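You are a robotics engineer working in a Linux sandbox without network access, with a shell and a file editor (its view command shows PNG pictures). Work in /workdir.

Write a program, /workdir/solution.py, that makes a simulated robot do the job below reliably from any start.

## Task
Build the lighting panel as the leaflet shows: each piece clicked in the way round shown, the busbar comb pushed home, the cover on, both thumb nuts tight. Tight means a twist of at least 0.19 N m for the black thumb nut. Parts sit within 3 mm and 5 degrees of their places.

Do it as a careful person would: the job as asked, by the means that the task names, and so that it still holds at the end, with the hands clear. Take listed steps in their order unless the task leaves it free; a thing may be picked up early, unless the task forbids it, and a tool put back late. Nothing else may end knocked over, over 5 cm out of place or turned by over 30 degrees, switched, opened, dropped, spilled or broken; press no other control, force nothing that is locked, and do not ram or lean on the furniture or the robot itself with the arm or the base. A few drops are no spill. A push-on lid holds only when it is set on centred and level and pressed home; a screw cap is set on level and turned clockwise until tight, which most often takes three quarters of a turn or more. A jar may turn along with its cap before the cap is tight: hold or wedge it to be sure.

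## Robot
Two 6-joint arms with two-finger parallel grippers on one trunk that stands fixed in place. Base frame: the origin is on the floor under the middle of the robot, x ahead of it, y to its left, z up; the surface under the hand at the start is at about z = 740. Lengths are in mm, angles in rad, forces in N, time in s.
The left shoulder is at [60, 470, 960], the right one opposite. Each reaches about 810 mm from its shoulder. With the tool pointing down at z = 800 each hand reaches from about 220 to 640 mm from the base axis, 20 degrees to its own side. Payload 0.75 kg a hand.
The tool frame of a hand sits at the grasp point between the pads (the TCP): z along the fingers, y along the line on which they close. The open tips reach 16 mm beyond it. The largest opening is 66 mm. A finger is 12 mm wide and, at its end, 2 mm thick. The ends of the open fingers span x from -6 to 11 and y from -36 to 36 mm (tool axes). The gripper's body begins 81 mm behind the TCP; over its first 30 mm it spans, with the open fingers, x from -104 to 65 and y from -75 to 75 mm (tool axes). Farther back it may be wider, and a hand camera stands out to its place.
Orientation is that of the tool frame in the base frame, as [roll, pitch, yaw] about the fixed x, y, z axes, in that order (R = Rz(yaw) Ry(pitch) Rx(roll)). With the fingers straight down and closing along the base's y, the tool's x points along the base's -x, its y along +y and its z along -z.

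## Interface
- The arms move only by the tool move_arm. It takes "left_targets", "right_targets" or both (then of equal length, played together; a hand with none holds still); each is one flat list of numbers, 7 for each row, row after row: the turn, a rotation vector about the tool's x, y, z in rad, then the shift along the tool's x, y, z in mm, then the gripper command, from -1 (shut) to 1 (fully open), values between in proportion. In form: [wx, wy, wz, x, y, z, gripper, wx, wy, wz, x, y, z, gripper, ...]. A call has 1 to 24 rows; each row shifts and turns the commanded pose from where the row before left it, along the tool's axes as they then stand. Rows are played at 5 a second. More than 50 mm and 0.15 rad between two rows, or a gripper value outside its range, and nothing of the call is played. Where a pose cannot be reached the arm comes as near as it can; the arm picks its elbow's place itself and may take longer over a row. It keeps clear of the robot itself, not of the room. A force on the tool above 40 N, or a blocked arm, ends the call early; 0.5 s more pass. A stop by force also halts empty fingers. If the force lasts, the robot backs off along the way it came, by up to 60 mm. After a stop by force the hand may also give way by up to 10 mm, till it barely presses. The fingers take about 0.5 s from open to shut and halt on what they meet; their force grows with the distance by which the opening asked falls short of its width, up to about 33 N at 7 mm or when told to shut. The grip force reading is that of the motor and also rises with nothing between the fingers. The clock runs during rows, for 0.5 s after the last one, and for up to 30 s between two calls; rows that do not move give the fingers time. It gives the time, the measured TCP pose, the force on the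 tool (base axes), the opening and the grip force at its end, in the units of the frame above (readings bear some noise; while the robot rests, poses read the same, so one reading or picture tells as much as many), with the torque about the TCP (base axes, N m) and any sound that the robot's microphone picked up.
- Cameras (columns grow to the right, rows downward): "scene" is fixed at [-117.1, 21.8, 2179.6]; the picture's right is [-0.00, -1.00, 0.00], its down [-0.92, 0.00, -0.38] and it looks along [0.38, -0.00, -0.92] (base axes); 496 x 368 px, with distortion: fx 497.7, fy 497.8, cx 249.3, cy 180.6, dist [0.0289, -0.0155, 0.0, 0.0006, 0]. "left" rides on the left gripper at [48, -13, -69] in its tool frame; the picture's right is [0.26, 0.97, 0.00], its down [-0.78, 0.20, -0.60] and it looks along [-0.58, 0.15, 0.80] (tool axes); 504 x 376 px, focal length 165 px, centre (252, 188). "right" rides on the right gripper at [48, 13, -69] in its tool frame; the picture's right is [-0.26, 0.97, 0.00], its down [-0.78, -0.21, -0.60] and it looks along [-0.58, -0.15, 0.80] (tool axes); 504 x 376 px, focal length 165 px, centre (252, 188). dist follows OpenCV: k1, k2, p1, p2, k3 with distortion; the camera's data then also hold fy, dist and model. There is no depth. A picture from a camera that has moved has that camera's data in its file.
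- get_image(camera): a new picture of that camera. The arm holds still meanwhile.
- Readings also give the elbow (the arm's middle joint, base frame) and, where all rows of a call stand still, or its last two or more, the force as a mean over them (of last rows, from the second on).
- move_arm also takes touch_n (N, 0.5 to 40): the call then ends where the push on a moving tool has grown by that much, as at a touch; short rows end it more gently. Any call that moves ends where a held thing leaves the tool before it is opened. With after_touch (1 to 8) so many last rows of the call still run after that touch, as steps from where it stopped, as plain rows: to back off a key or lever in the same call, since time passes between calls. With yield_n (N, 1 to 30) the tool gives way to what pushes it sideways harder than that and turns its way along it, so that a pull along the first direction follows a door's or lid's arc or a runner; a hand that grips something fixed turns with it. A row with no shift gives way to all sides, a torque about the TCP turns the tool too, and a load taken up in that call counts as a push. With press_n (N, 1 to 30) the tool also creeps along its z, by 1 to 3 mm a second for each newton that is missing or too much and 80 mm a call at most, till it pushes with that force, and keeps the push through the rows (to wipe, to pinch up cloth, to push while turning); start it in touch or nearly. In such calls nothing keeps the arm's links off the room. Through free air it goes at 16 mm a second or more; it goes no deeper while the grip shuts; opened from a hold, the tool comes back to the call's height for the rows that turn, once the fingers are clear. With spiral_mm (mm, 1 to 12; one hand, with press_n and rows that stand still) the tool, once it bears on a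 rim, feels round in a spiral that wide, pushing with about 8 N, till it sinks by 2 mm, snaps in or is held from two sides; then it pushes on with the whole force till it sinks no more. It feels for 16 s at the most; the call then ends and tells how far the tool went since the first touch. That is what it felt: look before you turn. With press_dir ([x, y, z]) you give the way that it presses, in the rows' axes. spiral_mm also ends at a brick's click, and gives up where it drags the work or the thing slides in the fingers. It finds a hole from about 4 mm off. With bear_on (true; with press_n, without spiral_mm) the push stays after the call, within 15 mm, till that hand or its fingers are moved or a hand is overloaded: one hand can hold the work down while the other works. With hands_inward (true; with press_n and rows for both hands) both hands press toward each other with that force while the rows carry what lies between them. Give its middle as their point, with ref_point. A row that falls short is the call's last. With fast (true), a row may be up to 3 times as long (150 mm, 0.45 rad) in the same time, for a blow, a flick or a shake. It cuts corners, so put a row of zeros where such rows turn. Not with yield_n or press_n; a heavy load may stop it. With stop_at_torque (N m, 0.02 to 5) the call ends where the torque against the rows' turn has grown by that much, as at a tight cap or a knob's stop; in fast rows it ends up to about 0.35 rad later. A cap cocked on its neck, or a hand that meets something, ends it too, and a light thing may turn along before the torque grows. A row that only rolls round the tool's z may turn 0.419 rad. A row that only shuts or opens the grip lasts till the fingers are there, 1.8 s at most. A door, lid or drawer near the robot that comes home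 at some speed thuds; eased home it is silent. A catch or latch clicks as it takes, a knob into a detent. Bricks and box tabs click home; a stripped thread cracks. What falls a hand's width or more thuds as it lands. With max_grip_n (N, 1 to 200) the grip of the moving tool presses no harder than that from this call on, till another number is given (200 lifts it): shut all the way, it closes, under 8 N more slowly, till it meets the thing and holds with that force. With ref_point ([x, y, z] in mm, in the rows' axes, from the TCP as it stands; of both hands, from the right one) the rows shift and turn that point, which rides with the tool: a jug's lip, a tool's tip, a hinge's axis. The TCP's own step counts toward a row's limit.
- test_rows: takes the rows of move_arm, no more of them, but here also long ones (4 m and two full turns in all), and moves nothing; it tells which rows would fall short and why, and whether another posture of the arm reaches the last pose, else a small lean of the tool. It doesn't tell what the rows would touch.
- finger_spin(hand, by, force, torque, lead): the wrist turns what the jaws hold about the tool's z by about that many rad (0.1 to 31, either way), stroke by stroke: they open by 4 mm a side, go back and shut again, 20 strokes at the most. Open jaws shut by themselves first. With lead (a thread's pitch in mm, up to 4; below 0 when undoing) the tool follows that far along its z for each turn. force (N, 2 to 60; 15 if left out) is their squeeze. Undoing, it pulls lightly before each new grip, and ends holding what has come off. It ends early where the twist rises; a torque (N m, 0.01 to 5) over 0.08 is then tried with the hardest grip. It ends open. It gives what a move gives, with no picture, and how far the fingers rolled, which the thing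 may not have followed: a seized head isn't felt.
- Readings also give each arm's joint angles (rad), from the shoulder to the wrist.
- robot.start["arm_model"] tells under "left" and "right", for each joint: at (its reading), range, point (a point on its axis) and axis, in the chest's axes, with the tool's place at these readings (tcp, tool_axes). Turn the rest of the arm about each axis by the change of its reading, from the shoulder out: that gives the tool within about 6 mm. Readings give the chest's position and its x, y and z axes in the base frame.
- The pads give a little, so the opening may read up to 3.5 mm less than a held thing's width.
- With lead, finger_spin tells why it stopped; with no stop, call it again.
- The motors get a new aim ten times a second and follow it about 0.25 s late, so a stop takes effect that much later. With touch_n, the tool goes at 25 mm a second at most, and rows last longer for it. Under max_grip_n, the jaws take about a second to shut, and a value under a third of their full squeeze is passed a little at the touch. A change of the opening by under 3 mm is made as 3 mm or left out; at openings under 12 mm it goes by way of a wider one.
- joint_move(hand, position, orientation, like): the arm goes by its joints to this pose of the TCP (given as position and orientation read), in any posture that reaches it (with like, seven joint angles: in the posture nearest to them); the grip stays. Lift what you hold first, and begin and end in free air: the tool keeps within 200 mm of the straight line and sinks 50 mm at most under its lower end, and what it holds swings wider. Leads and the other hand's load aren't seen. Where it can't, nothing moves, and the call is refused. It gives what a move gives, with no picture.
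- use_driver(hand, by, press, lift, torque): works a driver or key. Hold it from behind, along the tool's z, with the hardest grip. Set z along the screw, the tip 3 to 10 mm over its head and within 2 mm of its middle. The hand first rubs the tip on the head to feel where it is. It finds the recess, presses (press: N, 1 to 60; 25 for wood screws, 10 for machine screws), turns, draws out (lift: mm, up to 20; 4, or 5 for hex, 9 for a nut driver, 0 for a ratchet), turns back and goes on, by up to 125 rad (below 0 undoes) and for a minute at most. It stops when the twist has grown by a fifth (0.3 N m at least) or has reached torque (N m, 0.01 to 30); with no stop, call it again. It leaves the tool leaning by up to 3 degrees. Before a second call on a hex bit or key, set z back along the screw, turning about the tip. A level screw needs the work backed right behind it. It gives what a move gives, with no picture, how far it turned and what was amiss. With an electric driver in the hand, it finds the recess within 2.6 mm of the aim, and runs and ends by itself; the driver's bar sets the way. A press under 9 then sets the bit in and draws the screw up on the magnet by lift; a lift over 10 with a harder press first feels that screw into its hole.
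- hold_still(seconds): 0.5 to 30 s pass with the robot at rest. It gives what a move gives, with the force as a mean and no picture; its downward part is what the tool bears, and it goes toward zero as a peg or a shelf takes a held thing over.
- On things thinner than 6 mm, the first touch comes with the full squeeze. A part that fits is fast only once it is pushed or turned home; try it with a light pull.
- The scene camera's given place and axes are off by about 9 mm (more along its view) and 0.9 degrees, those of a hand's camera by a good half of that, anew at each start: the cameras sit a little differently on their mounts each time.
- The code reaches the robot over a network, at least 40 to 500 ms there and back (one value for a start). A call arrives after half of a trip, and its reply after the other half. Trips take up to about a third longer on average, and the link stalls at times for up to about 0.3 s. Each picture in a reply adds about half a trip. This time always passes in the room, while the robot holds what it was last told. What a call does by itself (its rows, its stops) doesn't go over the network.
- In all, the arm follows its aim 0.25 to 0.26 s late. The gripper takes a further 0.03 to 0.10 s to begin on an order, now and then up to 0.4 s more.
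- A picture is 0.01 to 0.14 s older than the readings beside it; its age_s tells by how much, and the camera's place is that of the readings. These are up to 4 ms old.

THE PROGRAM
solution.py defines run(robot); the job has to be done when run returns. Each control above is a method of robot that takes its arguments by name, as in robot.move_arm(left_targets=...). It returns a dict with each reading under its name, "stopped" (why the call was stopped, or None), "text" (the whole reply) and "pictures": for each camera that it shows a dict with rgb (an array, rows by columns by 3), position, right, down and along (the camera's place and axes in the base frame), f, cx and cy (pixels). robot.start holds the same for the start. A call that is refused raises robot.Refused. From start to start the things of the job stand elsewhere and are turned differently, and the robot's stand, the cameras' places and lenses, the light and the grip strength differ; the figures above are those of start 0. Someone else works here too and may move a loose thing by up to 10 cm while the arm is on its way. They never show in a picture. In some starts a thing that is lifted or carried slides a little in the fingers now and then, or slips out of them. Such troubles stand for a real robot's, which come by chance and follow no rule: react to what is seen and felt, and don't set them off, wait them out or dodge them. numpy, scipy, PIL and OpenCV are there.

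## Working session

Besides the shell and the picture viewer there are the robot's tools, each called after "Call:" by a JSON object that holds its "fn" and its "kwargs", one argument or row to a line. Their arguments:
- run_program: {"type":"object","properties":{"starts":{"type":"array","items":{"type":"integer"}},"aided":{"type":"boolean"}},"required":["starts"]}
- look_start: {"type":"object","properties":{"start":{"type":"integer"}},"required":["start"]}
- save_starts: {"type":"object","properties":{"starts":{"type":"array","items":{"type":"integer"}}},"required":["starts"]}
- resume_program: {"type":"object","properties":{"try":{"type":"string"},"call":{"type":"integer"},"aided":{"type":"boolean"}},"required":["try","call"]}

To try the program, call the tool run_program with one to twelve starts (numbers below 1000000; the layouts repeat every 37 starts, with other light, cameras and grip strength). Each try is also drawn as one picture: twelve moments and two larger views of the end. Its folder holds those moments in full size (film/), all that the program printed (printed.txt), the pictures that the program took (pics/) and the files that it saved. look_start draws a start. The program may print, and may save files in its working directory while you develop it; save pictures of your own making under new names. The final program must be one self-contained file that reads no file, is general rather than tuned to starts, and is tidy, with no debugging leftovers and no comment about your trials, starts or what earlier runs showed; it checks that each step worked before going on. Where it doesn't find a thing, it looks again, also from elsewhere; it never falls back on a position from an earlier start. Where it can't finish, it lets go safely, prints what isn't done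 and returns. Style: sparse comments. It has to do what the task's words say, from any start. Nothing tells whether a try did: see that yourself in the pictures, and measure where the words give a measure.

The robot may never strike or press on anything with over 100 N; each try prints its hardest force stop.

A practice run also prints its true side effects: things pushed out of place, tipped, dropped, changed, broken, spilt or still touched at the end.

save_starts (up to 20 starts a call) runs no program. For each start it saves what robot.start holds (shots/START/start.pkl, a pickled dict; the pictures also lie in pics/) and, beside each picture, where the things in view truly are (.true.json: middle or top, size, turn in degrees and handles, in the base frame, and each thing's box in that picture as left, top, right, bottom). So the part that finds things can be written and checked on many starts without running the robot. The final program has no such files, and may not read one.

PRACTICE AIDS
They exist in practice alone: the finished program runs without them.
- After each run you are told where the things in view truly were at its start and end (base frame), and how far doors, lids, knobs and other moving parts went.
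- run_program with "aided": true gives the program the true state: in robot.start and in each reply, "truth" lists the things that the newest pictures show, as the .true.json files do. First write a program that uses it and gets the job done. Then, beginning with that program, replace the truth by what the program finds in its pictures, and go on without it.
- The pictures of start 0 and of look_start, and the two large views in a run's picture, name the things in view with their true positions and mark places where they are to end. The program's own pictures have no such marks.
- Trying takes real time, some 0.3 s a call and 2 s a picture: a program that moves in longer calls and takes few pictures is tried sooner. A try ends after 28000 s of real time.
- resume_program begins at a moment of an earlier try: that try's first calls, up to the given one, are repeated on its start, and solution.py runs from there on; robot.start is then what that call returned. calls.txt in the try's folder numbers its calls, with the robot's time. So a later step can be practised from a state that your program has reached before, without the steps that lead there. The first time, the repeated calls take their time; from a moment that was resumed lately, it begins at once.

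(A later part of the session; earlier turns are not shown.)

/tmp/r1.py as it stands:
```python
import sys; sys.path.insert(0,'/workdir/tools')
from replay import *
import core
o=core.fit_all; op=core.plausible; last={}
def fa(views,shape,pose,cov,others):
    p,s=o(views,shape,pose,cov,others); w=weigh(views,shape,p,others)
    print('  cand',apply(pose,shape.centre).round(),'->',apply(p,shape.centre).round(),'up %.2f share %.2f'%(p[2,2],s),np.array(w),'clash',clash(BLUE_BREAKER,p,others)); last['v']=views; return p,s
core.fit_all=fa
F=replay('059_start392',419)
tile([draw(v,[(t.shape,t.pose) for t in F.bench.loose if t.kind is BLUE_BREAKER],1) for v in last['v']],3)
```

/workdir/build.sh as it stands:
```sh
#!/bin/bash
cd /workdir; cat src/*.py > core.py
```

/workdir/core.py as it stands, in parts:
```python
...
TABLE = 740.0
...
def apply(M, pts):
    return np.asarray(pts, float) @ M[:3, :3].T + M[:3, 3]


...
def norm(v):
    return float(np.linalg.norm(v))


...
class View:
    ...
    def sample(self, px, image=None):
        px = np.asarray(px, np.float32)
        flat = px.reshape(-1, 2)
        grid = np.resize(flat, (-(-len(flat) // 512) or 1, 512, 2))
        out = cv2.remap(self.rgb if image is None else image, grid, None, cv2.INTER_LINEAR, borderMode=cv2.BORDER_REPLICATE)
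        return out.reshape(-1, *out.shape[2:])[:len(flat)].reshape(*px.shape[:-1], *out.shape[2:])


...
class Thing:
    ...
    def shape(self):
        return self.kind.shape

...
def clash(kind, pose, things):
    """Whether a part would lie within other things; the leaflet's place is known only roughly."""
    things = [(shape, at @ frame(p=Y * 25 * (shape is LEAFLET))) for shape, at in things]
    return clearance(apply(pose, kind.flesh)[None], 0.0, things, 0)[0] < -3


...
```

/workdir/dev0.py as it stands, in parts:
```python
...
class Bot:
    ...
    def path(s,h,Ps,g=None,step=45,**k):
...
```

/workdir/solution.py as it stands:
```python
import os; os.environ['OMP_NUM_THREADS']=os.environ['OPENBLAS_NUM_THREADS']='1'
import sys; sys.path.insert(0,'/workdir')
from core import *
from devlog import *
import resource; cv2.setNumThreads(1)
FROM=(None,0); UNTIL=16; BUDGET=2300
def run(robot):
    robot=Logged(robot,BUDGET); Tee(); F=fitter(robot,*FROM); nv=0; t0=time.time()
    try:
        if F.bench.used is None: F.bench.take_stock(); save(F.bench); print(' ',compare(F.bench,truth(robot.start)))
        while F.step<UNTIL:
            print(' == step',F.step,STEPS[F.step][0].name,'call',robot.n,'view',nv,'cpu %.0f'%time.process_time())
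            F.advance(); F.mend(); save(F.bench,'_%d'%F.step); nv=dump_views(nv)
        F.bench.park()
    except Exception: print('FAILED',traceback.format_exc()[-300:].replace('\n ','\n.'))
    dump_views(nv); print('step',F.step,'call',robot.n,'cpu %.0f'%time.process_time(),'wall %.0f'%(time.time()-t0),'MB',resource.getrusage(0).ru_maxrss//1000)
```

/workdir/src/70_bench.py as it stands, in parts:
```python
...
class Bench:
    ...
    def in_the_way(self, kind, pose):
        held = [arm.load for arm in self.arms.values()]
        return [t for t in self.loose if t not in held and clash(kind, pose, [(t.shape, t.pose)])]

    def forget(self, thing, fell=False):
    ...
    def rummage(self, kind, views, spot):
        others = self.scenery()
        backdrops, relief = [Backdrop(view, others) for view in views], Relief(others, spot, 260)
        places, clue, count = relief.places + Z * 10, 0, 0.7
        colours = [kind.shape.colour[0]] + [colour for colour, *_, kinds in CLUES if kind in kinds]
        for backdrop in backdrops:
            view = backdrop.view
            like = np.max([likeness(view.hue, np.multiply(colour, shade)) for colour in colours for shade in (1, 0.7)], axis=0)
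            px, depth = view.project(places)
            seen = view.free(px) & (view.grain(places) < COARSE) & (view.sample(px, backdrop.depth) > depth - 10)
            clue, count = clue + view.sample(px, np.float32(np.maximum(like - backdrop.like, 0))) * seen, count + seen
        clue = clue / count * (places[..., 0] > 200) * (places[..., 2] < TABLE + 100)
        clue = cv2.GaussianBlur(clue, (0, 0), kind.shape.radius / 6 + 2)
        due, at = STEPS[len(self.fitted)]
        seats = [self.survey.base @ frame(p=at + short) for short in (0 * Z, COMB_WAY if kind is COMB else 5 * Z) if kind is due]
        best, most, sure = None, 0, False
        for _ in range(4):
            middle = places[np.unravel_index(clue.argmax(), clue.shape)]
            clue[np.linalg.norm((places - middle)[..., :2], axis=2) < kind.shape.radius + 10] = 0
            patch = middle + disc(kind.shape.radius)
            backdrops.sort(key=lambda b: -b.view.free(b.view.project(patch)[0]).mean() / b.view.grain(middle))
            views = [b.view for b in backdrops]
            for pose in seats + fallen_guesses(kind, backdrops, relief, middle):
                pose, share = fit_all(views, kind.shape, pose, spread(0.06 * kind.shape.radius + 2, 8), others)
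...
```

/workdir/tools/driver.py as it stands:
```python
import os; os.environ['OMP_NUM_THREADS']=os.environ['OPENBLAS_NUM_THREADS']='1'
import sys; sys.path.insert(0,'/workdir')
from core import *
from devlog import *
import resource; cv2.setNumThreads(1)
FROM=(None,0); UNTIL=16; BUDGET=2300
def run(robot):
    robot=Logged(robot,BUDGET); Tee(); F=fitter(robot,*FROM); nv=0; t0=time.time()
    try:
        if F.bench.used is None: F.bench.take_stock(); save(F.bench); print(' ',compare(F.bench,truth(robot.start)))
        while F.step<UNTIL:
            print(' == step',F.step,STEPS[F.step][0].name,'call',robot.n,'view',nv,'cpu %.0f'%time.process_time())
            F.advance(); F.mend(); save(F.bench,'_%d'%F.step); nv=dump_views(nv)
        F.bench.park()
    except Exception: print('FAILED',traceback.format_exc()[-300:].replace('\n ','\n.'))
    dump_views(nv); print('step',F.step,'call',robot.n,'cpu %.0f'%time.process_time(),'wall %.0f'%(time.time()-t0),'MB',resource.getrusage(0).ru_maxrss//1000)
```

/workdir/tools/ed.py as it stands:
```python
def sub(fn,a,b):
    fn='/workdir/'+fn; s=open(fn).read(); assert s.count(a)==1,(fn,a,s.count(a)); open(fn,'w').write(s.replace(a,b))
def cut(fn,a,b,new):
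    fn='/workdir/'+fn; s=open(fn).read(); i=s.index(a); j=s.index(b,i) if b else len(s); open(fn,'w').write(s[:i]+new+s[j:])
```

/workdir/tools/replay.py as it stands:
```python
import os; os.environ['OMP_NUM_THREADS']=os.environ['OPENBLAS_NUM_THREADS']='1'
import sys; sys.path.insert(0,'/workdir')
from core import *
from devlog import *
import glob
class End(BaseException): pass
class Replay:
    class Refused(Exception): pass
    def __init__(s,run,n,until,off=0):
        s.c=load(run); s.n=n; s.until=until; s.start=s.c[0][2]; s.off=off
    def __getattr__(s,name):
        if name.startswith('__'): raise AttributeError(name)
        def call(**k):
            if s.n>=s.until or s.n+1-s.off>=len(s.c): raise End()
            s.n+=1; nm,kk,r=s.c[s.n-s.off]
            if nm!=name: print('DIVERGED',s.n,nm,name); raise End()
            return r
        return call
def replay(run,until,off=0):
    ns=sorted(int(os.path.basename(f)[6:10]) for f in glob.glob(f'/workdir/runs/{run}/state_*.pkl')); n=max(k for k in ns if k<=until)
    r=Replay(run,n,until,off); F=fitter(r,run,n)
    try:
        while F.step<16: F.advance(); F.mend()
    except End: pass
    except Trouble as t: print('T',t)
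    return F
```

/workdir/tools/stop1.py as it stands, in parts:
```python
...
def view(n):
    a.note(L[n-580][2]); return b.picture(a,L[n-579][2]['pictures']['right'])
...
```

```bash
cd /workdir && export OMP_NUM_THREADS=1 OPENBLAS_NUM_THREADS=1 && python - <<'E'
import sys; sys.path.insert(0,'tools')
from ed import *
sub('src/70_bench.py',"""        places, clue, count = relief.places + Z * 10, 0, 0.7
""","""        places, clue, count, known = relief.places + Z * 10, 0, 0, 0
""")
sub('src/70_bench.py',"""            clue, count = clue + view.sample(px, np.float32(np.maximum(like - backdrop.like, 0))) * seen, count + seen
        clue = clue / count * (places[..., 0] > 200) * (places[..., 2] < TABLE + 100)
""","""            clue, count = clue + view.sample(px, np.float32(np.maximum(like - backdrop.like, 0))) * seen, count + seen
            known = known + view.sample(px, backdrop.like) * seen
        # Rows that show no bench lie beyond its edge.
        on_bench = (known.sum(1) > 0.2 * count.sum(1))[:, None]
        clue = clue / (count + 0.7) * on_bench * (places[..., 0] > 200) * (places[..., 2] < TABLE + 100)
""")
sub('src/70_bench.py',"""        return [t for t in self.loose if t not in held and clash(kind, pose, [(t.shape, t.pose)])]
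""","""        middle = apply(pose, kind.shape.centre)
        return [t for t in self.loose
                if t not in held and (norm(t.middle - middle) < 7 or clash(kind, pose, [(t.shape, t.pose)]))]
""")
E
./build.sh; python /tmp/r1.py | tail -28; grep -l "forget\|slipped" runs/05[0-9]_*/log.txt
```

```text
  trouble at call 404
Setback: the blue breaker slipped.
   forget blue breaker [ 325.9 -445.7  806.7]
  cand [ 430. -214.  783.] -> [ 430. -203.  789.] up 1.00 share 0.48 [7.59 0.58 0.   0.25] clash True
  cand [ 430. -214.  788.] -> [ 429. -204.  789.] up 1.00 share 0.47 [44.83  0.58  0.01  0.25] clash True
  cand [ 333. -449.  778.] -> [ 338. -446.  781.] up 1.00 share 0.51 [2173.52    0.72    0.27    1.  ] clash False
  cand [ 341. -449.  778.] -> [ 338. -447.  781.] up 1.00 share 0.33 [1393.96    0.63    0.17    1.  ] clash False
  cand [ 333. -449.  778.] -> [ 338. -446.  781.] up 1.00 share 0.51 [2175.86    0.72    0.27    1.  ] clash False
  cand [ 341. -442.  779.] -> [ 338. -446.  781.] up 1.00 share 0.51 [2173.72    0.72    0.27    1.  ] clash False
  cand [ 333. -449.  787.] -> [ 338. -446.  781.] up 1.00 share 0.51 [2173.53    0.72    0.27    1.  ] clash False
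  cand [ 341. -442.  787.] -> [ 338. -446.  781.] up 1.00 share 0.51 [2173.55    0.72    0.27    1.  ] clash False
  cand [ 333. -442.  779.] -> [ 338. -446.  781.] up 1.00 share 0.51 [2172.89    0.72    0.27    1.  ] clash False
  cand [ 333. -449.  787.] -> [ 338. -447.  781.] up 1.00 share 0.33 [1393.57    0.63    0.17    1.  ] clash False
  cand [ 333. -449.  779.] -> [ 338. -446.  781.] up 1.00 share 0.51 [2173.4     0.72    0.27    1.  ] clash False
  cand [ 341. -449.  779.] -> [ 338. -446.  781.] up 1.00 share 0.51 [2173.46    0.72    0.27    1.  ] clash False
  cand [ 341. -449.  779.] -> [ 338. -447.  781.] up 1.00 share 0.33 [1390.74    0.63    0.17    1.  ] clash False
  cand [ 333. -449.  789.] -> [ 338. -447.  781.] up 1.00 share 0.33 [1393.11    0.63    0.17    1.  ] clash False
  cand [ 341. -442.  778.] -> [ 338. -447.  781.] up 1.00 share 0.33 [1392.6     0.63    0.17    1.  ] clash False
  cand [ 341. -449.  781.] -> [ 339. -444.  789.] up -0.30 share 0.17 [-2278.76     0.35    -0.23     1.  ] clash False
  cand [ 333. -449.  778.] -> [ 338. -446.  781.] up 1.00 share 0.51 [2173.52    0.72    0.27    1.  ] clash False
  cand [ 341. -449.  778.] -> [ 338. -447.  781.] up 1.00 share 0.33 [1393.96    0.63    0.17    1.  ] clash False
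  cand [ 333. -449.  778.] -> [ 338. -446.  781.] up 1.00 share 0.51 [2175.86    0.72    0.27    1.  ] clash False
  cand [ 341. -442.  778.] -> [ 338. -447.  781.] up 1.00 share 0.33 [1392.6     0.63    0.17    1.  ] clash False
  cand [ 341. -449.  781.] -> [ 339. -455.  790.] up 0.02 share 0.15 [-1513.38     0.4     -0.16     1.  ] clash False
  cand [ 341. -442.  778.] -> [ 338. -446.  781.] up 1.00 share 0.51 [2173.37    0.72    0.27    1.  ] clash False
  cand [ 341. -449.  781.] -> [ 338. -452.  784.] up 0.01 share 0.19 [-906.46    0.44   -0.1     1.  ] clash False
  cand [ 341. -449.  781.] -> [ 340. -445.  791.] up 0.02 share 0.20 [-1542.84     0.36    -0.16     1.  ] clash False
  takeR fitR 44 cost 0.41 call 418 tilt 0.0 room 51.27
runs/050_start1/log.txt
runs/050_start13/log.txt
runs/050_start2/log.txt
runs/050_start29/log.txt
runs/050_start3/log.txt
runs/050_start6/log.txt
runs/051_start10/log.txt
runs/051_start13/log.txt
runs/051_start26/log.txt
runs/051_start35/log.txt
runs/051_start6/log.txt
runs/051_start7/log.txt
runs/052_start11/log.txt
runs/052_start17/log.txt
runs/052_start22/log.txt
runs/052_start29/log.txt
runs/052_start35/log.txt
runs/052_start9/log.txt
runs/053_start25/log.txt
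runs/053_start28/log.txt
runs/053_start31/log.txt
runs/053_start33/log.txt
runs/053_start36/log.txt
runs/054_start106/log.txt
runs/054_start36/log.txt
runs/054_start79/log.txt
runs/054_start88/log.txt
runs/054_start89/log.txt
runs/054_start93/log.txt
runs/054_start95/log.txt
runs/057_start385/log.txt
runs/059_start386/log.txt
runs/059_start388/log.txt
runs/059_start391/log.txt
runs/059_start392/log.txt
runs/059_start393/log.txt
```

```bash
cd /workdir && cp tools/driver.py solution.py && cp core.py core_060.py
```

```text
(no output)
```

Call:
{"fn": "run_program", "kwargs": {
  "starts": [394,395,396,397,398,399,400,401],
  "aided": true
}}

```text
start 394: the program ran to its end; ended at 2191 s after 1276 calls; force stops 0; side effects: none; picture: runs/060_start394/film.png
truly, at the start (base frame, mm): busbar comb middle [268.0, 146.0, 748.0], turned 89.0 degrees; white panel cover middle [398.0, 448.0, 766.0], turned -94.0 degrees; blue neutral bar middle [569.0, 182.0, 748.0], turned -179.0 degrees; green earth bar middle [675.0, 390.0, 748.0], turned 126.0 degrees; red main switch middle [423.0, -322.0, 758.0], turned -6.0 degrees; black earth leakage trip middle [339.0, -68.0, 778.0], turned 103.0 degrees; green breaker middle [294.0, -217.0, 778.0], turned -88.0 degrees; green breaker middle [444.0, -84.0, 778.0], turned -119.0 degrees; yellow breaker middle [411.0, -251.0, 778.0], turned -95.0 degrees; blue breaker middle [315.0, -137.0, 778.0], turned -94.0 degrees; blue breaker middle [434.0, -159.0, 778.0], turned -115.0 degrees; grey time switch middle [571.0, -73.0, 758.0], turned -105.0 degrees; white blanking piece middle [544.0, -286.0, 749.0], turned 150.0 degrees; black end stop middle [571.0, 112.0, 745.0], turned -177.0 degrees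; black thumb nut middle [631.0, -207.0, 748.0], turned -105.0 degrees; black thumb nut middle [523.0, -372.0, 748.0], turned 128.0 degrees
truly, at the end (base frame, mm): white panel cover middle [425.0, 125.0, 790.0], turned -90.0 degrees; red main switch middle [425.0, 215.0, 784.0], turned -90.0 degrees; black earth leakage trip middle [425.0, 179.0, 784.0], turned -90.0 degrees; green breaker middle [425.0, 152.0, 784.0], turned -90.0 degrees; green breaker middle [425.0, 134.0, 784.0], turned -90.0 degrees; yellow breaker middle [425.0, 116.0, 784.0], turned -90.0 degrees; blue breaker middle [425.0, 98.0, 784.0], turned -90.0 degrees; blue breaker middle [425.0, 80.0, 784.0], turned -90.0 degrees; grey time switch middle [425.0, 53.0, 782.0], turned -90.0 degrees; white blanking piece middle [425.0, 26.0, 779.0], turned -90.0 degrees; black thumb nut middle [425.0, -4.0, 802.0], turned -55.0 degrees; black thumb nut middle [425.0, 254.0, 802.0], turned 53.0 degrees
Setback: the blue neutral bar slipped.
Setback: the green earth bar slipped.
step 16 call 1276 cpu 218 wall 1277 MB 704

start 395: the program ran to its end; ended at 2337 s after 1295 calls; force stops 0; side effects: none; picture: runs/060_start395/film.png
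truly, at the start (base frame, mm): busbar comb middle [254.0, 267.0, 748.0], turned 77.0 degrees; white panel cover middle [396.0, 519.0, 766.0], turned -98.0 degrees; blue neutral bar middle [590.0, 632.0, 748.0], turned -170.0 degrees; green earth bar middle [677.0, 533.0, 748.0], turned 177.0 degrees; red main switch middle [704.0, -150.0, 758.0], turned -11.0 degrees; black earth leakage trip middle [251.0, 89.0, 758.0], turned -114.0 degrees; green breaker middle [300.0, -202.0, 778.0], turned -68.0 degrees; green breaker middle [435.0, -103.0, 778.0], turned -74.0 degrees; yellow breaker middle [355.0, -261.0, 778.0], turned -100.0 degrees; blue breaker middle [316.0, -78.0, 778.0], turned -111.0 degrees; blue breaker middle [545.0, -198.0, 778.0], turned -108.0 degrees; grey time switch middle [567.0, -94.0, 758.0], turned -155.0 degrees; white blanking piece middle [513.0, -408.0, 749.0], turned -107.0 degrees; black end stop middle [343.0, -384.0, 745.0], turned -120.0 degrees; black thumb nut middle [601.0, -295.0, 748.0], turned -86.0 degrees; black thumb nut middle [452.0, -236.0, 748.0], turned -134.0 degrees
truly, at the end (base frame, mm): white panel cover middle [425.0, 126.0, 790.0], turned -90.0 degrees; red main switch middle [425.0, 215.0, 784.0], turned -90.0 degrees; black earth leakage trip middle [425.0, 179.0, 784.0], turned -90.0 degrees; green breaker middle [425.0, 134.0, 784.0], turned -90.0 degrees; green breaker middle [425.0, 152.0, 784.0], turned -90.0 degrees; yellow breaker middle [425.0, 116.0, 784.0], turned -90.0 degrees; blue breaker middle [425.0, 98.0, 784.0], turned -90.0 degrees; blue breaker middle [425.0, 80.0, 784.0], turned -90.0 degrees; grey time switch middle [425.0, 53.0, 782.0], turned -90.0 degrees; white blanking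 piece middle [425.0, 26.0, 779.0], turned -90.0 degrees; black thumb nut middle [425.0, -4.0, 802.0], turned -40.0 degrees; black thumb nut middle [425.0, 254.0, 802.0], turned -2.0 degrees
step 16 call 1295 cpu 168 wall 1236 MB 733

start 396: the program ran to its end; ended at 2096 s after 1240 calls; force stops 0; side effects: none; picture: runs/060_start396/film.png
truly, at the start (base frame, mm): busbar comb middle [255.0, 103.0, 748.0], turned -76.0 degrees; white panel cover middle [405.0, 445.0, 766.0], turned -115.0 degrees; blue neutral bar middle [577.0, 175.0, 748.0], turned 114.0 degrees; green earth bar middle [682.0, 351.0, 748.0], turned 46.0 degrees; red main switch middle [408.0, -412.0, 758.0], turned 161.0 degrees; black earth leakage trip middle [309.0, -113.0, 758.0], turned 106.0 degrees; green breaker middle [307.0, -250.0, 778.0], turned -96.0 degrees; green breaker middle [497.0, -127.0, 778.0], turned -75.0 degrees; yellow breaker middle [288.0, -338.0, 778.0], turned -108.0 degrees; blue breaker middle [409.0, -201.0, 778.0], turned -75.0 degrees; blue breaker middle [553.0, -192.0, 778.0], turned -103.0 degrees; grey time switch middle [621.0, -296.0, 758.0], turned -94.0 degrees; white blanking piece middle [522.0, -466.0, 749.0], turned -69.0 degrees; black end stop middle [541.0, -324.0, 745.0], turned -5.0 degrees; black thumb nut middle [447.0, -256.0, 748.0], turned 64.0 degrees; black thumb nut middle [391.0, -257.0, 748.0], turned 9.0 degrees
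truly, at the end (base frame, mm): white panel cover middle [424.0, 75.0, 790.0], turned -90.0 degrees; red main switch middle [425.0, 165.0, 784.0], turned -90.0 degrees; black earth leakage trip middle [425.0, 129.0, 784.0], turned -90.0 degrees; green breaker middle [425.0, 84.0, 784.0], turned -90.0 degrees; green breaker middle [425.0, 102.0, 784.0], turned -90.0 degrees; yellow breaker middle [425.0, 66.0, 784.0], turned -90.0 degrees; blue breaker middle [425.0, 30.0, 784.0], turned -90.0 degrees; blue breaker middle [425.0, 48.0, 784.0], turned -90.0 degrees; grey time switch middle [425.0, 3.0, 782.0], turned -90.0 degrees; white blanking piece middle [425.0, -24.0, 779.0], turned -90.0 degrees; black thumb nut middle [425.0, 204.0, 802.0], turned -76.0 degrees; black thumb nut middle [425.0, -54.0, 802.0], turned -116.0 degrees
step 16 call 1240 cpu 175 wall 1169 MB 673

start 397: the program ran to its end; ended at 7378 s after 2300 calls; force stops 0; side effects: none; picture: runs/060_start397/film.png
truly, at the start (base frame, mm): busbar comb middle [264.0, 187.0, 748.0], turned 89.0 degrees; white panel cover middle [394.0, 450.0, 766.0], turned -97.0 degrees; blue neutral bar middle [569.0, 433.0, 748.0], turned 158.0 degrees; green earth bar middle [642.0, 505.0, 748.0], turned -6.0 degrees; red main switch middle [700.0, -274.0, 758.0], turned -38.0 degrees; black earth leakage trip middle [281.0, 66.0, 758.0], turned 77.0 degrees; green breaker middle [291.0, -81.0, 778.0], turned -119.0 degrees; green breaker middle [491.0, -81.0, 778.0], turned -88.0 degrees; yellow breaker middle [399.0, -255.0, 778.0], turned -104.0 degrees; blue breaker middle [321.0, -199.0, 778.0], turned -107.0 degrees; blue breaker middle [563.0, -165.0, 778.0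], turned -64.0 degrees; grey time switch middle [587.0, 44.0, 758.0], turned 81.0 degrees; white blanking piece middle [450.0, -339.0, 749.0], turned 118.0 degrees; black end stop middle [563.0, 187.0, 745.0], turned 152.0 degrees; black thumb nut middle [488.0, -235.0, 748.0], turned 78.0 degrees; black thumb nut middle [416.0, -50.0, 748.0], turned -13.0 degrees
truly, at the end (base frame, mm): busbar comb middle [264.0, 187.0, 748.0], turned 89.0 degrees; white panel cover middle [394.0, 450.0, 766.0], turned -97.0 degrees; blue neutral bar middle [495.0, 183.0, 756.0], turned 90.0 degrees; green earth bar middle [495.0, 67.0, 756.0], turned 90.0 degrees; red main switch middle [425.0, 215.0, 784.0], turned -90.0 degrees; black earth leakage trip middle [425.0, 179.0, 784.0], turned -90.0 degrees; green breaker middle [425.0, 152.0, 784.0], turned -90.0 degrees; green breaker middle [425.0, 134.0, 784.0], turned -90.0 degrees; yellow breaker middle [425.0, 116.0, 784.0], turned -90.0 degrees; blue breaker middle [425.0, 98.0, 784.0], turned -90.0 degrees; grey time switch middle [425.0, 53.0, 782.0], turned -90.0 degrees; white blanking piece middle [450.0, -339.0, 749.0], turned 118.0 degrees; black end stop middle [563.0, 187.0, 745.0], turned 152.0 degrees; black thumb nut middle [488.0, -235.0, 748.0], turned 78.0 degrees; black thumb nut middle [416.0, -50.0, 748.0], turned -13.0 degrees; leaflet middle [765.0, 184.0, 873.0], turned -94.0 degrees
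Setback: the green earth bar is not as it was.
Setback: the grey time switch is not as it was.
Setback: the fingers missed the white blanking piece.
Setback: the fingers missed the white blanking piece.
Setback: the white blanking piece is not as it was.
Setback: the white blanking piece is not as it was.
Setback: the white blanking piece is not as it was.
Setback: the white blanking piece is not as it was.
Setback: the white blanking piece is not as it was.
Setback: the white blanking piece is not as it was.
Setback: the white blanking piece is not as it was.
Setback: the white blanking piece is not as it was.
Setback: the white blanking piece is not as it was.
Setback: the white blanking piece is not as it was.
Setback: the white blanking piece is not where it was.
Setback: the white blanking piece is not as it was.
Setback: the white blanking piece is not as it was.
Setback: the white blanking piece is not as it was.
Setback: the white blanking piece is not as it was.
Setback: the white blanking piece is not as it was.
Setback: the right arm was stopped: out of reach.
FAILED e.py", line 821, in play
.   reply = self.robot.move_arm(**{self.hand + '_targets': [float(v) for row, _ in some for v in row]}, **options)
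. File "/workdir/devlog.py", line 11, in call
.   if s.budget<0: raise SystemError('budget')
.                  ^^^^^^^^^^^^^^^^^^^^^^^^^^^
SystemError: budget

step 10 call 2300 cpu 2423 wall 4746 MB 589

start 398: the program ran to its end; ended at 2850 s after 1325 calls; force stops 0; side effects: none; picture: runs/060_start398/film.png
truly, at the start (base frame, mm): busbar comb middle [276.0, 131.0, 748.0], turned 67.0 degrees; white panel cover middle [423.0, 598.0, 766.0], turned -80.0 degrees; blue neutral bar middle [624.0, 466.0, 748.0], turned 138.0 degrees; green earth bar middle [565.0, 314.0, 748.0], turned -87.0 degrees; red main switch middle [525.0, -250.0, 758.0], turned -1.0 degrees; black earth leakage trip middle [403.0, -356.0, 758.0], turned -29.0 degrees; green breaker middle [421.0, -94.0, 778.0], turned -119.0 degrees; green breaker middle [356.0, -20.0, 778.0], turned -79.0 degrees; yellow breaker middle [290.0, -208.0, 778.0], turned -103.0 degrees; blue breaker middle [285.0, -81.0, 778.0], turned -75.0 degrees; blue breaker middle [470.0, -40.0, 778.0], turned -92.0 degrees; grey time switch middle [574.0, 68.0, 758.0], turned 178.0 degrees; white blanking piece middle [392.0, -234.0, 749.0], turned -66.0 degrees; black end stop middle [584.0, 170.0, 745.0], turned -133.0 degrees; black thumb nut middle [554.0, -36.0, 748.0], turned 131.0 degrees; black thumb nut middle [608.0, -35.0, 748.0], turned -82.0 degrees
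truly, at the end (base frame, mm): white panel cover middle [425.0, 175.0, 790.0], turned -90.0 degrees; red main switch middle [425.0, 265.0, 784.0], turned -90.0 degrees; black earth leakage trip middle [425.0, 229.0, 784.0], turned -90.0 degrees; green breaker middle [425.0, 184.0, 784.0], turned -90.0 degrees; green breaker middle [425.0, 202.0, 784.0], turned -90.0 degrees; yellow breaker middle [425.0, 166.0, 784.0], turned -90.0 degrees; blue breaker middle [425.0, 148.0, 784.0], turned -90.0 degrees; blue breaker middle [425.0, 130.0, 784.0], turned -90.0 degrees; grey time switch middle [425.0, 103.0, 782.0], turned -90.0 degrees; white blanking piece middle [425.0, 76.0, 779.0], turned -90.0 degrees; black thumb nut middle [425.0, 304.0, 802.0], turned 42.0 degrees; black thumb nut middle [425.0, 46.0, 802.0], turned 25.0 degrees
step 16 call 1325 cpu 409 wall 1741 MB 699

start 399: the program ran to its end; ended at 2728 s after 1448 calls; force stops 0; side effects: none; picture: runs/060_start399/film.png
truly, at the start (base frame, mm): busbar comb middle [400.0, 408.0, 748.0], turned 134.0 degrees; white panel cover middle [649.0, 611.0, 766.0], turned 110.0 degrees; blue neutral bar middle [638.0, 186.0, 748.0], turned 86.0 degrees; green earth bar middle [633.0, 362.0, 748.0], turned -76.0 degrees; red main switch middle [477.0, -264.0, 758.0], turned -105.0 degrees; black earth leakage trip middle [324.0, 29.0, 758.0], turned 9.0 degrees; green breaker middle [351.0, -156.0, 778.0], turned -89.0 degrees; green breaker middle [477.0, -76.0, 778.0], turned -84.0 degrees; yellow breaker middle [330.0, -239.0, 778.0], turned -95.0 degrees; blue breaker middle [436.0, -15.0, 778.0], turned -84.0 degrees; blue breaker middle [516.0, -154.0, 778.0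], turned -93.0 degrees; grey time switch middle [646.0, -151.0, 758.0], turned 104.0 degrees; white blanking piece middle [667.0, -261.0, 749.0], turned -22.0 degrees; black end stop middle [596.0, -35.0, 745.0], turned 57.0 degrees; black thumb nut middle [649.0, 48.0, 748.0], turned 39.0 degrees; black thumb nut middle [496.0, -360.0, 748.0], turned 0.0 degrees
truly, at the end (base frame, mm): white panel cover middle [474.0, 176.0, 790.0], turned -90.0 degrees; red main switch middle [475.0, 265.0, 784.0], turned -90.0 degrees; black earth leakage trip middle [475.0, 229.0, 784.0], turned -90.0 degrees; green breaker middle [475.0, 202.0, 784.0], turned -90.0 degrees; green breaker middle [475.0, 184.0, 784.0], turned -90.0 degrees; yellow breaker middle [475.0, 166.0, 784.0], turned -90.0 degrees; blue breaker middle [475.0, 148.0, 784.0], turned -90.0 degrees; blue breaker middle [475.0, 130.0, 784.0], turned -90.0 degrees; grey time switch middle [475.0, 103.0, 782.0], turned -89.0 degrees; white blanking piece middle [475.0, 76.0, 779.0], turned -90.0 degrees; black thumb nut middle [475.0, 46.0, 802.0], turned 5.0 degrees; black thumb nut middle [475.0, 304.0, 802.0], turned -30.0 degrees
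step 16 call 1448 cpu 232 wall 1418 MB 706

start 400: the program ran to its end; ended at 2397 s after 1358 calls; force stops 0; side effects: none; picture: runs/060_start400/film.png
truly, at the start (base frame, mm): busbar comb middle [273.0, 68.0, 748.0], turned 79.0 degrees; white panel cover middle [388.0, 395.0, 766.0], turned 0.0 degrees; blue neutral bar middle [596.0, 216.0, 748.0], turned -56.0 degrees; green earth bar middle [612.0, 521.0, 748.0], turned -160.0 degrees; red main switch middle [575.0, -45.0, 758.0], turned 100.0 degrees; black earth leakage trip middle [278.0, -76.0, 758.0], turned 46.0 degrees; green breaker middle [309.0, -262.0, 778.0], turned -98.0 degrees; green breaker middle [425.0, -160.0, 778.0], turned -74.0 degrees; yellow breaker middle [319.0, -345.0, 778.0], turned -123.0 degrees; blue breaker middle [328.0, -211.0, 778.0], turned -82.0 degrees; blue breaker middle [317.0, -158.0, 778.0], turned -92.0 degrees; grey time switch middle [438.0, -324.0, 758.0], turned 170.0 degrees; white blanking piece middle [552.0, -208.0, 749.0], turned 145.0 degrees; black end stop middle [435.0, -448.0, 745.0], turned 151.0 degrees; black thumb nut middle [744.0, -280.0, 748.0], turned -129.0 degrees; black thumb nut middle [375.0, -101.0, 748.0], turned 83.0 degrees
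truly, at the end (base frame, mm): white panel cover middle [424.0, 76.0, 790.0], turned -90.0 degrees; red main switch middle [425.0, 165.0, 784.0], turned -90.0 degrees; black earth leakage trip middle [425.0, 129.0, 784.0], turned -90.0 degrees; green breaker middle [425.0, 84.0, 784.0], turned -90.0 degrees; green breaker middle [425.0, 102.0, 784.0], turned -90.0 degrees; yellow breaker middle [425.0, 66.0, 784.0], turned -90.0 degrees; blue breaker middle [425.0, 48.0, 784.0], turned -90.0 degrees; blue breaker middle [425.0, 30.0, 784.0], turned -90.0 degrees; grey time switch middle [425.0, 3.0, 782.0], turned -90.0 degrees; white blanking piece middle [425.0, -24.0, 779.0], turned -90.0 degrees; black thumb nut middle [425.0, -54.0, 802.0], turned -162.0 degrees; black thumb nut middle [425.0, 204.0, 802.0], turned -28.0 degrees
Setback: the green earth bar did not go in.
step 16 call 1358 cpu 212 wall 1321 MB 677

start 401: the program ran to its end; ended at 2311 s after 1296 calls; force stops 0; side effects: none; picture: runs/060_start401/film.png
truly, at the start (base frame, mm): busbar comb middle [272.0, 141.0, 748.0], turned 30.0 degrees; white panel cover middle [373.0, 529.0, 766.0], turned -100.0 degrees; blue neutral bar middle [593.0, 183.0, 748.0], turned 128.0 degrees; green earth bar middle [614.0, 501.0, 748.0], turned -101.0 degrees; red main switch middle [567.0, -126.0, 758.0], turned -95.0 degrees; black earth leakage trip middle [307.0, -308.0, 758.0], turned -153.0 degrees; green breaker middle [325.0, -158.0, 778.0], turned -92.0 degrees; green breaker middle [425.0, -66.0, 778.0], turned -59.0 degrees; yellow breaker middle [312.0, -220.0, 778.0], turned -102.0 degrees; blue breaker middle [313.0, -95.0, 778.0], turned -124.0 degrees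; blue breaker middle [454.0, -149.0, 778.0], turned -112.0 degrees; grey time switch middle [596.0, 31.0, 758.0], turned 22.0 degrees; white blanking piece middle [424.0, -369.0, 749.0], turned -162.0 degrees; black end stop middle [419.0, -251.0, 745.0], turned -35.0 degrees; black thumb nut middle [595.0, -217.0, 748.0], turned 99.0 degrees; black thumb nut middle [623.0, -275.0, 748.0], turned -21.0 degrees
truly, at the end (base frame, mm): white panel cover middle [425.0, 175.0, 790.0], turned -90.0 degrees; red main switch middle [425.0, 265.0, 784.0], turned -90.0 degrees; black earth leakage trip middle [425.0, 229.0, 784.0], turned -90.0 degrees; green breaker middle [425.0, 184.0, 784.0], turned -90.0 degrees; green breaker middle [425.0, 202.0, 784.0], turned -90.0 degrees; yellow breaker middle [425.0, 166.0, 784.0], turned -90.0 degrees; blue breaker middle [425.0, 148.0, 784.0], turned -90.0 degrees; blue breaker middle [425.0, 130.0, 784.0], turned -90.0 degrees; grey time switch middle [425.0, 103.0, 782.0], turned -90.0 degrees; white blanking piece middle [425.0, 76.0, 779.0], turned -89.0 degrees; black thumb nut middle [425.0, 304.0, 802.0], turned -16.0 degrees; black thumb nut middle [425.0, 46.0, 802.0], turned 162.0 degrees
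Setback: the grey time switch is not as it was.
Setback: the white blanking piece is not held as was thought.
Setback: the black thumb nut is not as it was.
step 16 call 1296 cpu 216 wall 1307 MB 677
```

```bash
cd /workdir; python tools/verify.py 060 | tail -12; grep -n "== step 7" runs/060_start397/log.txt; awk '/== step 7/,0' runs/060_start397/log.txt | cut -c1-170 | head -130
```

```text
060_start394 1276 calls 2191s {'snap': 12} stops [] ['white panel cover [0.  0.  2.2] yaw 0 tilt 0']
060_start395 1295 calls 2337s {'snap': 12} stops [] ['white panel cover [-1.   0.   2.2] yaw 0 tilt 0']
060_start396 1240 calls 2096s {'snap': 12} stops [] ['white panel cover [ 0.  -1.   2.2] yaw 0 tilt 0']
060_start397 2300 calls 7378s {'snap': 10} stops [] ['white blanking piece [365.   25.  -30.1] yaw 28 tilt 90', 'black end stop [-175.  138.  -18.] yaw 62 tilt 90', 'busbar comb [ -62.  -119.   -14.2] yaw 179 tilt 0', 'white panel cover [-325.   -31.   -21.8] yaw -7 tilt 0', 'black thumb nut never', 'black thumb nut never']
060_start398 1325 calls 2850s {'snap': 13, 'pop': 1} stops [] ['white panel cover [0.  0.  2.2] yaw 0 tilt 0']
060_start399 1448 calls 2728s {'snap': 12} stops [] ['white panel cover [-1.  -1.   2.2] yaw 0 tilt 0']
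060_start400 1358 calls 2397s {'snap': 13, 'pop': 1} stops [] ['white panel cover [-1.  -1.   2.2] yaw 0 tilt 0']
060_start401 1296 calls 2311s {'snap': 12} stops [] ['white panel cover [0.  0.  2.2] yaw 0 tilt 0']
203: == step 7 blue breaker call 420 view 44 cpu 134
 == step 7 blue breaker call 420 view 44 cpu 134
  takeR fitR 30 cost 2.34 call 420 tilt 40.0 room 31.47
   look 0.53 [1485.8    0.8    0.5    1. ] [ 0.5  0.3 -0.5  0.   0.3  0.2] 1179.42
   near 21 [ 0.9  0.7  0.6  0.2 -0.1 -0.2] [0. 0. 0. 0. 0. 0.]
   in width 44.1 45.0
   wide 26.91 28.28
   held 0.44 0.44 0.44 [ 0.1 -0.  -0.6 -0.1 -0.1 -0.2] 44.1 2109.59
  fitR 272 cost 1.56 call 430 tilt 40.27 room 42.29
   held 0.57 0.57 0.57 [-0.1 -0.   0.1 -0.2  0.2  0.1] 44.1 3079.74
   panel 0.53 [-0.1  1.2  0.5 -0.   0.4  0.2] miss [14.3 -3.1 14.  -0.2 -0.8  0.4]
   hover [ 2.5  0.  10. ] [ 2.3 -1.1 10.4 -0.2 -0.5  0.2]
   held 0.56 0.55 0.56 [ 0.2  0.   0.3  0.  -0.3  0.1] 44.1 3991.67
   panel 0.52 [-0.   1.   0.7 -0.2  0.4  0.2] miss [ 2.  -0.8 10.6  0.1 -0.4  0.4]
   hover [0.  0.  7.8] [ 1.1  1.3  7.8  0.2 -0.8 -0. ]
   nudged [ 0.5  1.6  3.2  0.3 -0.2 -0.2]
   bear 1.5 [ 0.   0.  -1.8] [ 0.3  0.2 -0.5  0.1 -0.1 -0.3] [ 0.5 -2.8  5.4]
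   bear 1.5 [ 0.   0.  -5.5] [-0.2  0.3 -0.6  0.1  0.1 -0.1] [ 0.  -3.5  8.4]
   bear 8 [-0.2  0.3 -0.6] [ 0.   0.1 -0.7  0.1 -0.  -0. ] [-3.2 -6.3 10.4]
   bear 15 [ 0.   0.1 -0.7] [-0.3  0.1 -1.   0.  -0.   0. ] [ 0.1 -4.8 17. ]
   bear 20 [-0.3  0.1 -1. ] [-0.7  0.3 -1.8  0.1 -0.   0.1] [ 1.6 -2.8 21.1]
 == step 8 blue breaker call 449 view 48 cpu 140
  takeR fitR 34 cost 2.03 call 449 tilt 30.0 room 20.41
   look 0.51 [1383.     0.7    0.5    1. ] [-0.1  1.5 -1.5 -0.1  0.3  0.6] 1523.73
   near 21 [ 0.4  0.7  0.5  0.1 -0.6 -0.1] [0. 0. 0. 0. 0. 0.]
   in width 44.1 45.0
   held 0.55 0.56 0.55 [ 0.2 -0.1 -0.7 -0.3 -0.1 -0. ] 44.1 2343.67
  fitR 272 cost 1.26 call 458 tilt 30.19 room 34.14
   held 0.58 0.58 0.58 [-0.   0.2  0.8  0.1  0.3  0. ] 44.1 3216.36
   panel 0.52 [-0.2  1.1  0.3  0.1  0.6  0.2] miss [11.  -2.9 20.3  0.2  0.1  0.1]
   hover [ 2.5  0.  10. ] [ 2.1 -0.6  9.9 -0.2 -0.7  0.4]
   held 0.57 0.56 0.57 [-0.1 -0.3  0.1 -0.6  0.1 -0.3] 44.1 4042.84
   panel 0.51 [-0.1  0.8  0.3 -0.   0.6  0.2] miss [ 2.5 -0.8 10.  -0.3 -1.2  0.1]
   hover [0.  0.  7.8] [ 0.8  0.1  7.7  0.1 -0.4  0.2]
   nudged [ 0.1  1.   3.7  0.4  0.  -0.2]
   bear 1.5 [ 0.   0.  -1.3] [ 0.1 -0.3  0.9 -0.2  0.1 -0.2] [-5.7 -8.7  6.5]
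   bear 8 [ 0.  -0.3  0.9] [-0.4 -0.2  0.7 -0.1  0.2 -0.3] [ 3.  -2.  10.7]
   bear 15 [-0.4 -0.2  0.7] [-0.5 -0.3  0.5 -0.1 -0.1  0. ] [-1.1 -5.3 15.1]
   bear 20 [-0.5 -0.3  0.5] [-0.4  0.1 -0.5  0.  -0.2 -0. ] [ 3.2  0.4 22. ]
 == step 9 grey time switch call 476 view 52 cpu 142
  takeL setL takeL setL takeL fitL 253 cost 11.71 call 476 tilt 30.0 room 18.65
   look 0.8 [3035.1    0.8    0.6    1. ] [ 1.  -1.3 -1.5 -0.2 -0.1 -0.1] 25.05
   near 21 [0.8 1.  0.  0.3 0.2 0.5] [0. 0. 0. 0. 0. 0.]
   in width 43.5 44.0
   held 0.72 0.72 0.72 [ 0.8 -0.   0.   0.2 -0.1 -0.3] 43.5 25.05
  setL takeL setL takeL fitL 258 cost 8.46 call 491 tilt 29.71 room 34.02
   held 0.58 0.58 0.58 [ 0.1  0.2 -0.1  0.1  0.1 -0.2] 43.5 25.05
   down 3 [-0.6  0.8 -1.4  0.1  0.3  0.2] [-3.1  0.6  2.5]
  takeL setL takeL fitL 60 cost 4.77 call 499 tilt 40.0 room 74.99
  trouble at call 501
Setback: the grey time switch is not as it was.
  takeL setL takeL fitL 18 cost 4.77 call 501 tilt 40.0 room 74.75
   look 0.67 [5921.6    0.9    0.8    1. ] [ 0.2  0.1 -2.2  0.1  0.1  0.1] 149.39
   near 30 [ 0.3 -0.3 -0.6  0.2  0.1  0.1] [0. 0. 0. 0. 0. 0.]
   in width 44.4 45.0
   held 0.7 0.7 0.7 [ 0.5 -1.4  0.1 -0.2  0.3 -0.8] 44.4 647.27
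  setL takeL fitL 258 cost 4.22 call 510 tilt 50.31 room 86.62
   held 0.6 0.6 0.6 [-0.1  0.2  0.2 -0.1 -0.1 -0.1] 44.4 1513.58
   down 5 [ 0.5  0.  -2.3 -0.1 -0.2 -0.4] [-3.1 -1.9  1.1]
  takeL fitL 40 cost 0.26 call 520 tilt 0.0 room 66.08
   look 0.56 [3073.3    0.8    0.5    1. ] [ 1.1 -0.9 -1.3  0.1  0.1  0. ] 1513.58
   near 27 [-0.4 -0.1 -0.2 -0.  -0.  -0.1] [0. 0. 0. 0. 0. 0.]
   in width 44.4 45.0
   wide 33.1 33.53
   held 0.39 0.39 0.39 [-0.1  0.   0.2  0.1 -0.  -0.1] 44.4 3702.52
  fitL 258 cost 0.25 call 530 tilt 0.13 room 41.81
   wide 54.41 54.92
   held 0.54 0.54 0.54 [-0.  -0.2 -0.1 -0.2  0.  -0.1] 44.4 6009.27
   panel 0.52 [-0.2  0.7 -0.2 -0.2  0.1  0. ] miss [11.8 -1.3 19.1  0.1  0.2 -0.2]
   hover [ 2.5  0.  10. ] [ 3.2 -0.1 10.  -0.4  0.7 -0.4]
   held 0.6 0.6 0.6 [ 0.1 -0.  -0.   0.  -0.1  0.1] 44.4 8355.1
   panel 0.52 [-0.1  0.5 -0.6  0.   0.3  0. ] miss [ 3.2  0.1 10.7 -0.2  0.5 -0.4]
   hover [0.  0.  7.8] [ 0.6  0.1  7.8 -0.3  0.7 -0.4]
   nudged [ 0.3  0.1  2.3 -0.2  0.5 -0.4]
   bear 1.5 [ 0.   0.  -2.7] [ 0.4  0.4  0.3  0.3 -0.  -0.4] [ 3.1 -4.6  9.9]
   bear 8 [0.  0.4 0.3] [-0.1  0.3  0.5  0.3  0.1 -0.2] [-0.9 -2.6  9.3]
   bear 15 [-0.1  0.3  0.5] [-0.4  0.1 -0.5 -0.   0.3 -0.2] [-0.6 -4.6 15.6]
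 == step 10 white blanking piece call 543 view 62 cpu 153
  takeL passR fitR 111 cost 6.24 call 678 tilt 2.34 room 90.21
   look 0.74 [-306.7    0.6   -0.1    1. ] [-2.9  3.9 -2.1  1.3 -2.7  2.3] 398.56
   near 36 [-0.6  0.3 -0.3 -0.9 -0.7 -0.3] [0. 0. 0. 0. 0. 0.]
   in width 0.0 17.8
   forget white blanking piece [387.9 119.1 826.4]
  trouble at call 687
Setback: the fingers missed the white blanking piece.
  takeL passR fitR 125 cost 5.47 call 887 tilt 2.94 room 96.07
   look 0.69 [-354.7    0.5   -0.1    1. ] [-1.   3.8 -6.9  0.7 -1.8  2.4] 111.45
   near 45 [-0.   1.  -0.1 -0.6 -0.5  0.1] [0. 0. 0. 0. 0. 0.]
   in width 0.0 17.8
   forget white blanking piece [386.5 118.3 841.2]
  trouble at call 897
Setback: the fingers missed the white blanking piece.
  takeL setL takeR fitR 209 cost 10.09 call 1097 tilt 47.3 room 28.95
   forget white blanking piece [389.4  98.3 825.1]
  trouble at call 1100
Setback: the white blanking piece is not as it was.
  takeL fitL 56 cost 1.64 call 1126 tilt 29.81 room 30.74
   forget white blanking piece [365.2  71.5 837.4]
  trouble at call 1129
Setback: the white blanking piece is not as it was.
  takeL setL takeR fitR 7 cost 8.96 call 1142 tilt 4.62 room 58.18
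   forget white blanking piece [351.9 309.6 779.6]
  trouble at call 1144
Setback: the white blanking piece is not as it was.
  takeL fitL 42 cost 0.58 call 1321 tilt 10.3 room 52.32
   forget white blanking piece [406.6 212.3 873.9]
  trouble at call 1323
Setback: the white blanking piece is not as it was.
  takeL passR fitR 107 cost 5.93 call 1498 tilt 28.33 room 76.54
   forget white blanking piece [398.9 151.1 859.2]
  trouble at call 1501
Setback: the white blanking piece is not as it was.
  takeL fitL 50 cost 0.91 call 1514 tilt 16.76 room 21.79
   forget white blanking piece [214.3 262.7 776.1]
  trouble at call 1517
Setback: the white blanking piece is not as it was.
   forget busbar comb [261.6 184.1 748.3]
  takeL passR fitR 119 cost 6.36 call 1570 tilt 52.83 room 67.35
   forget white blanking piece [455.9 221.  856.4]
  trouble at call 1573
Setback: the white blanking piece is not as it was.
   forget white blanking piece [447.  110.8 823.6]
  takeR fitR 54 cost 3.08 call 1751 tilt 73.55 room 15.66
   forget white blanking piece [387.5  58.9 825.6]
  trouble at call 1753
Setback: the white blanking piece is not as it was.
  takeL passR setR takeR fitR 206 cost 11.16 call 1865 tilt 36.66 room 47.32
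   forget white blanking piece [474.7 121.7 790.7]
  trouble at call 1867
Setback: the white blanking piece is not as it was.
  takeL passR fitR 127 cost 6.07 call 1900 tilt 9.32 room 27.19
```

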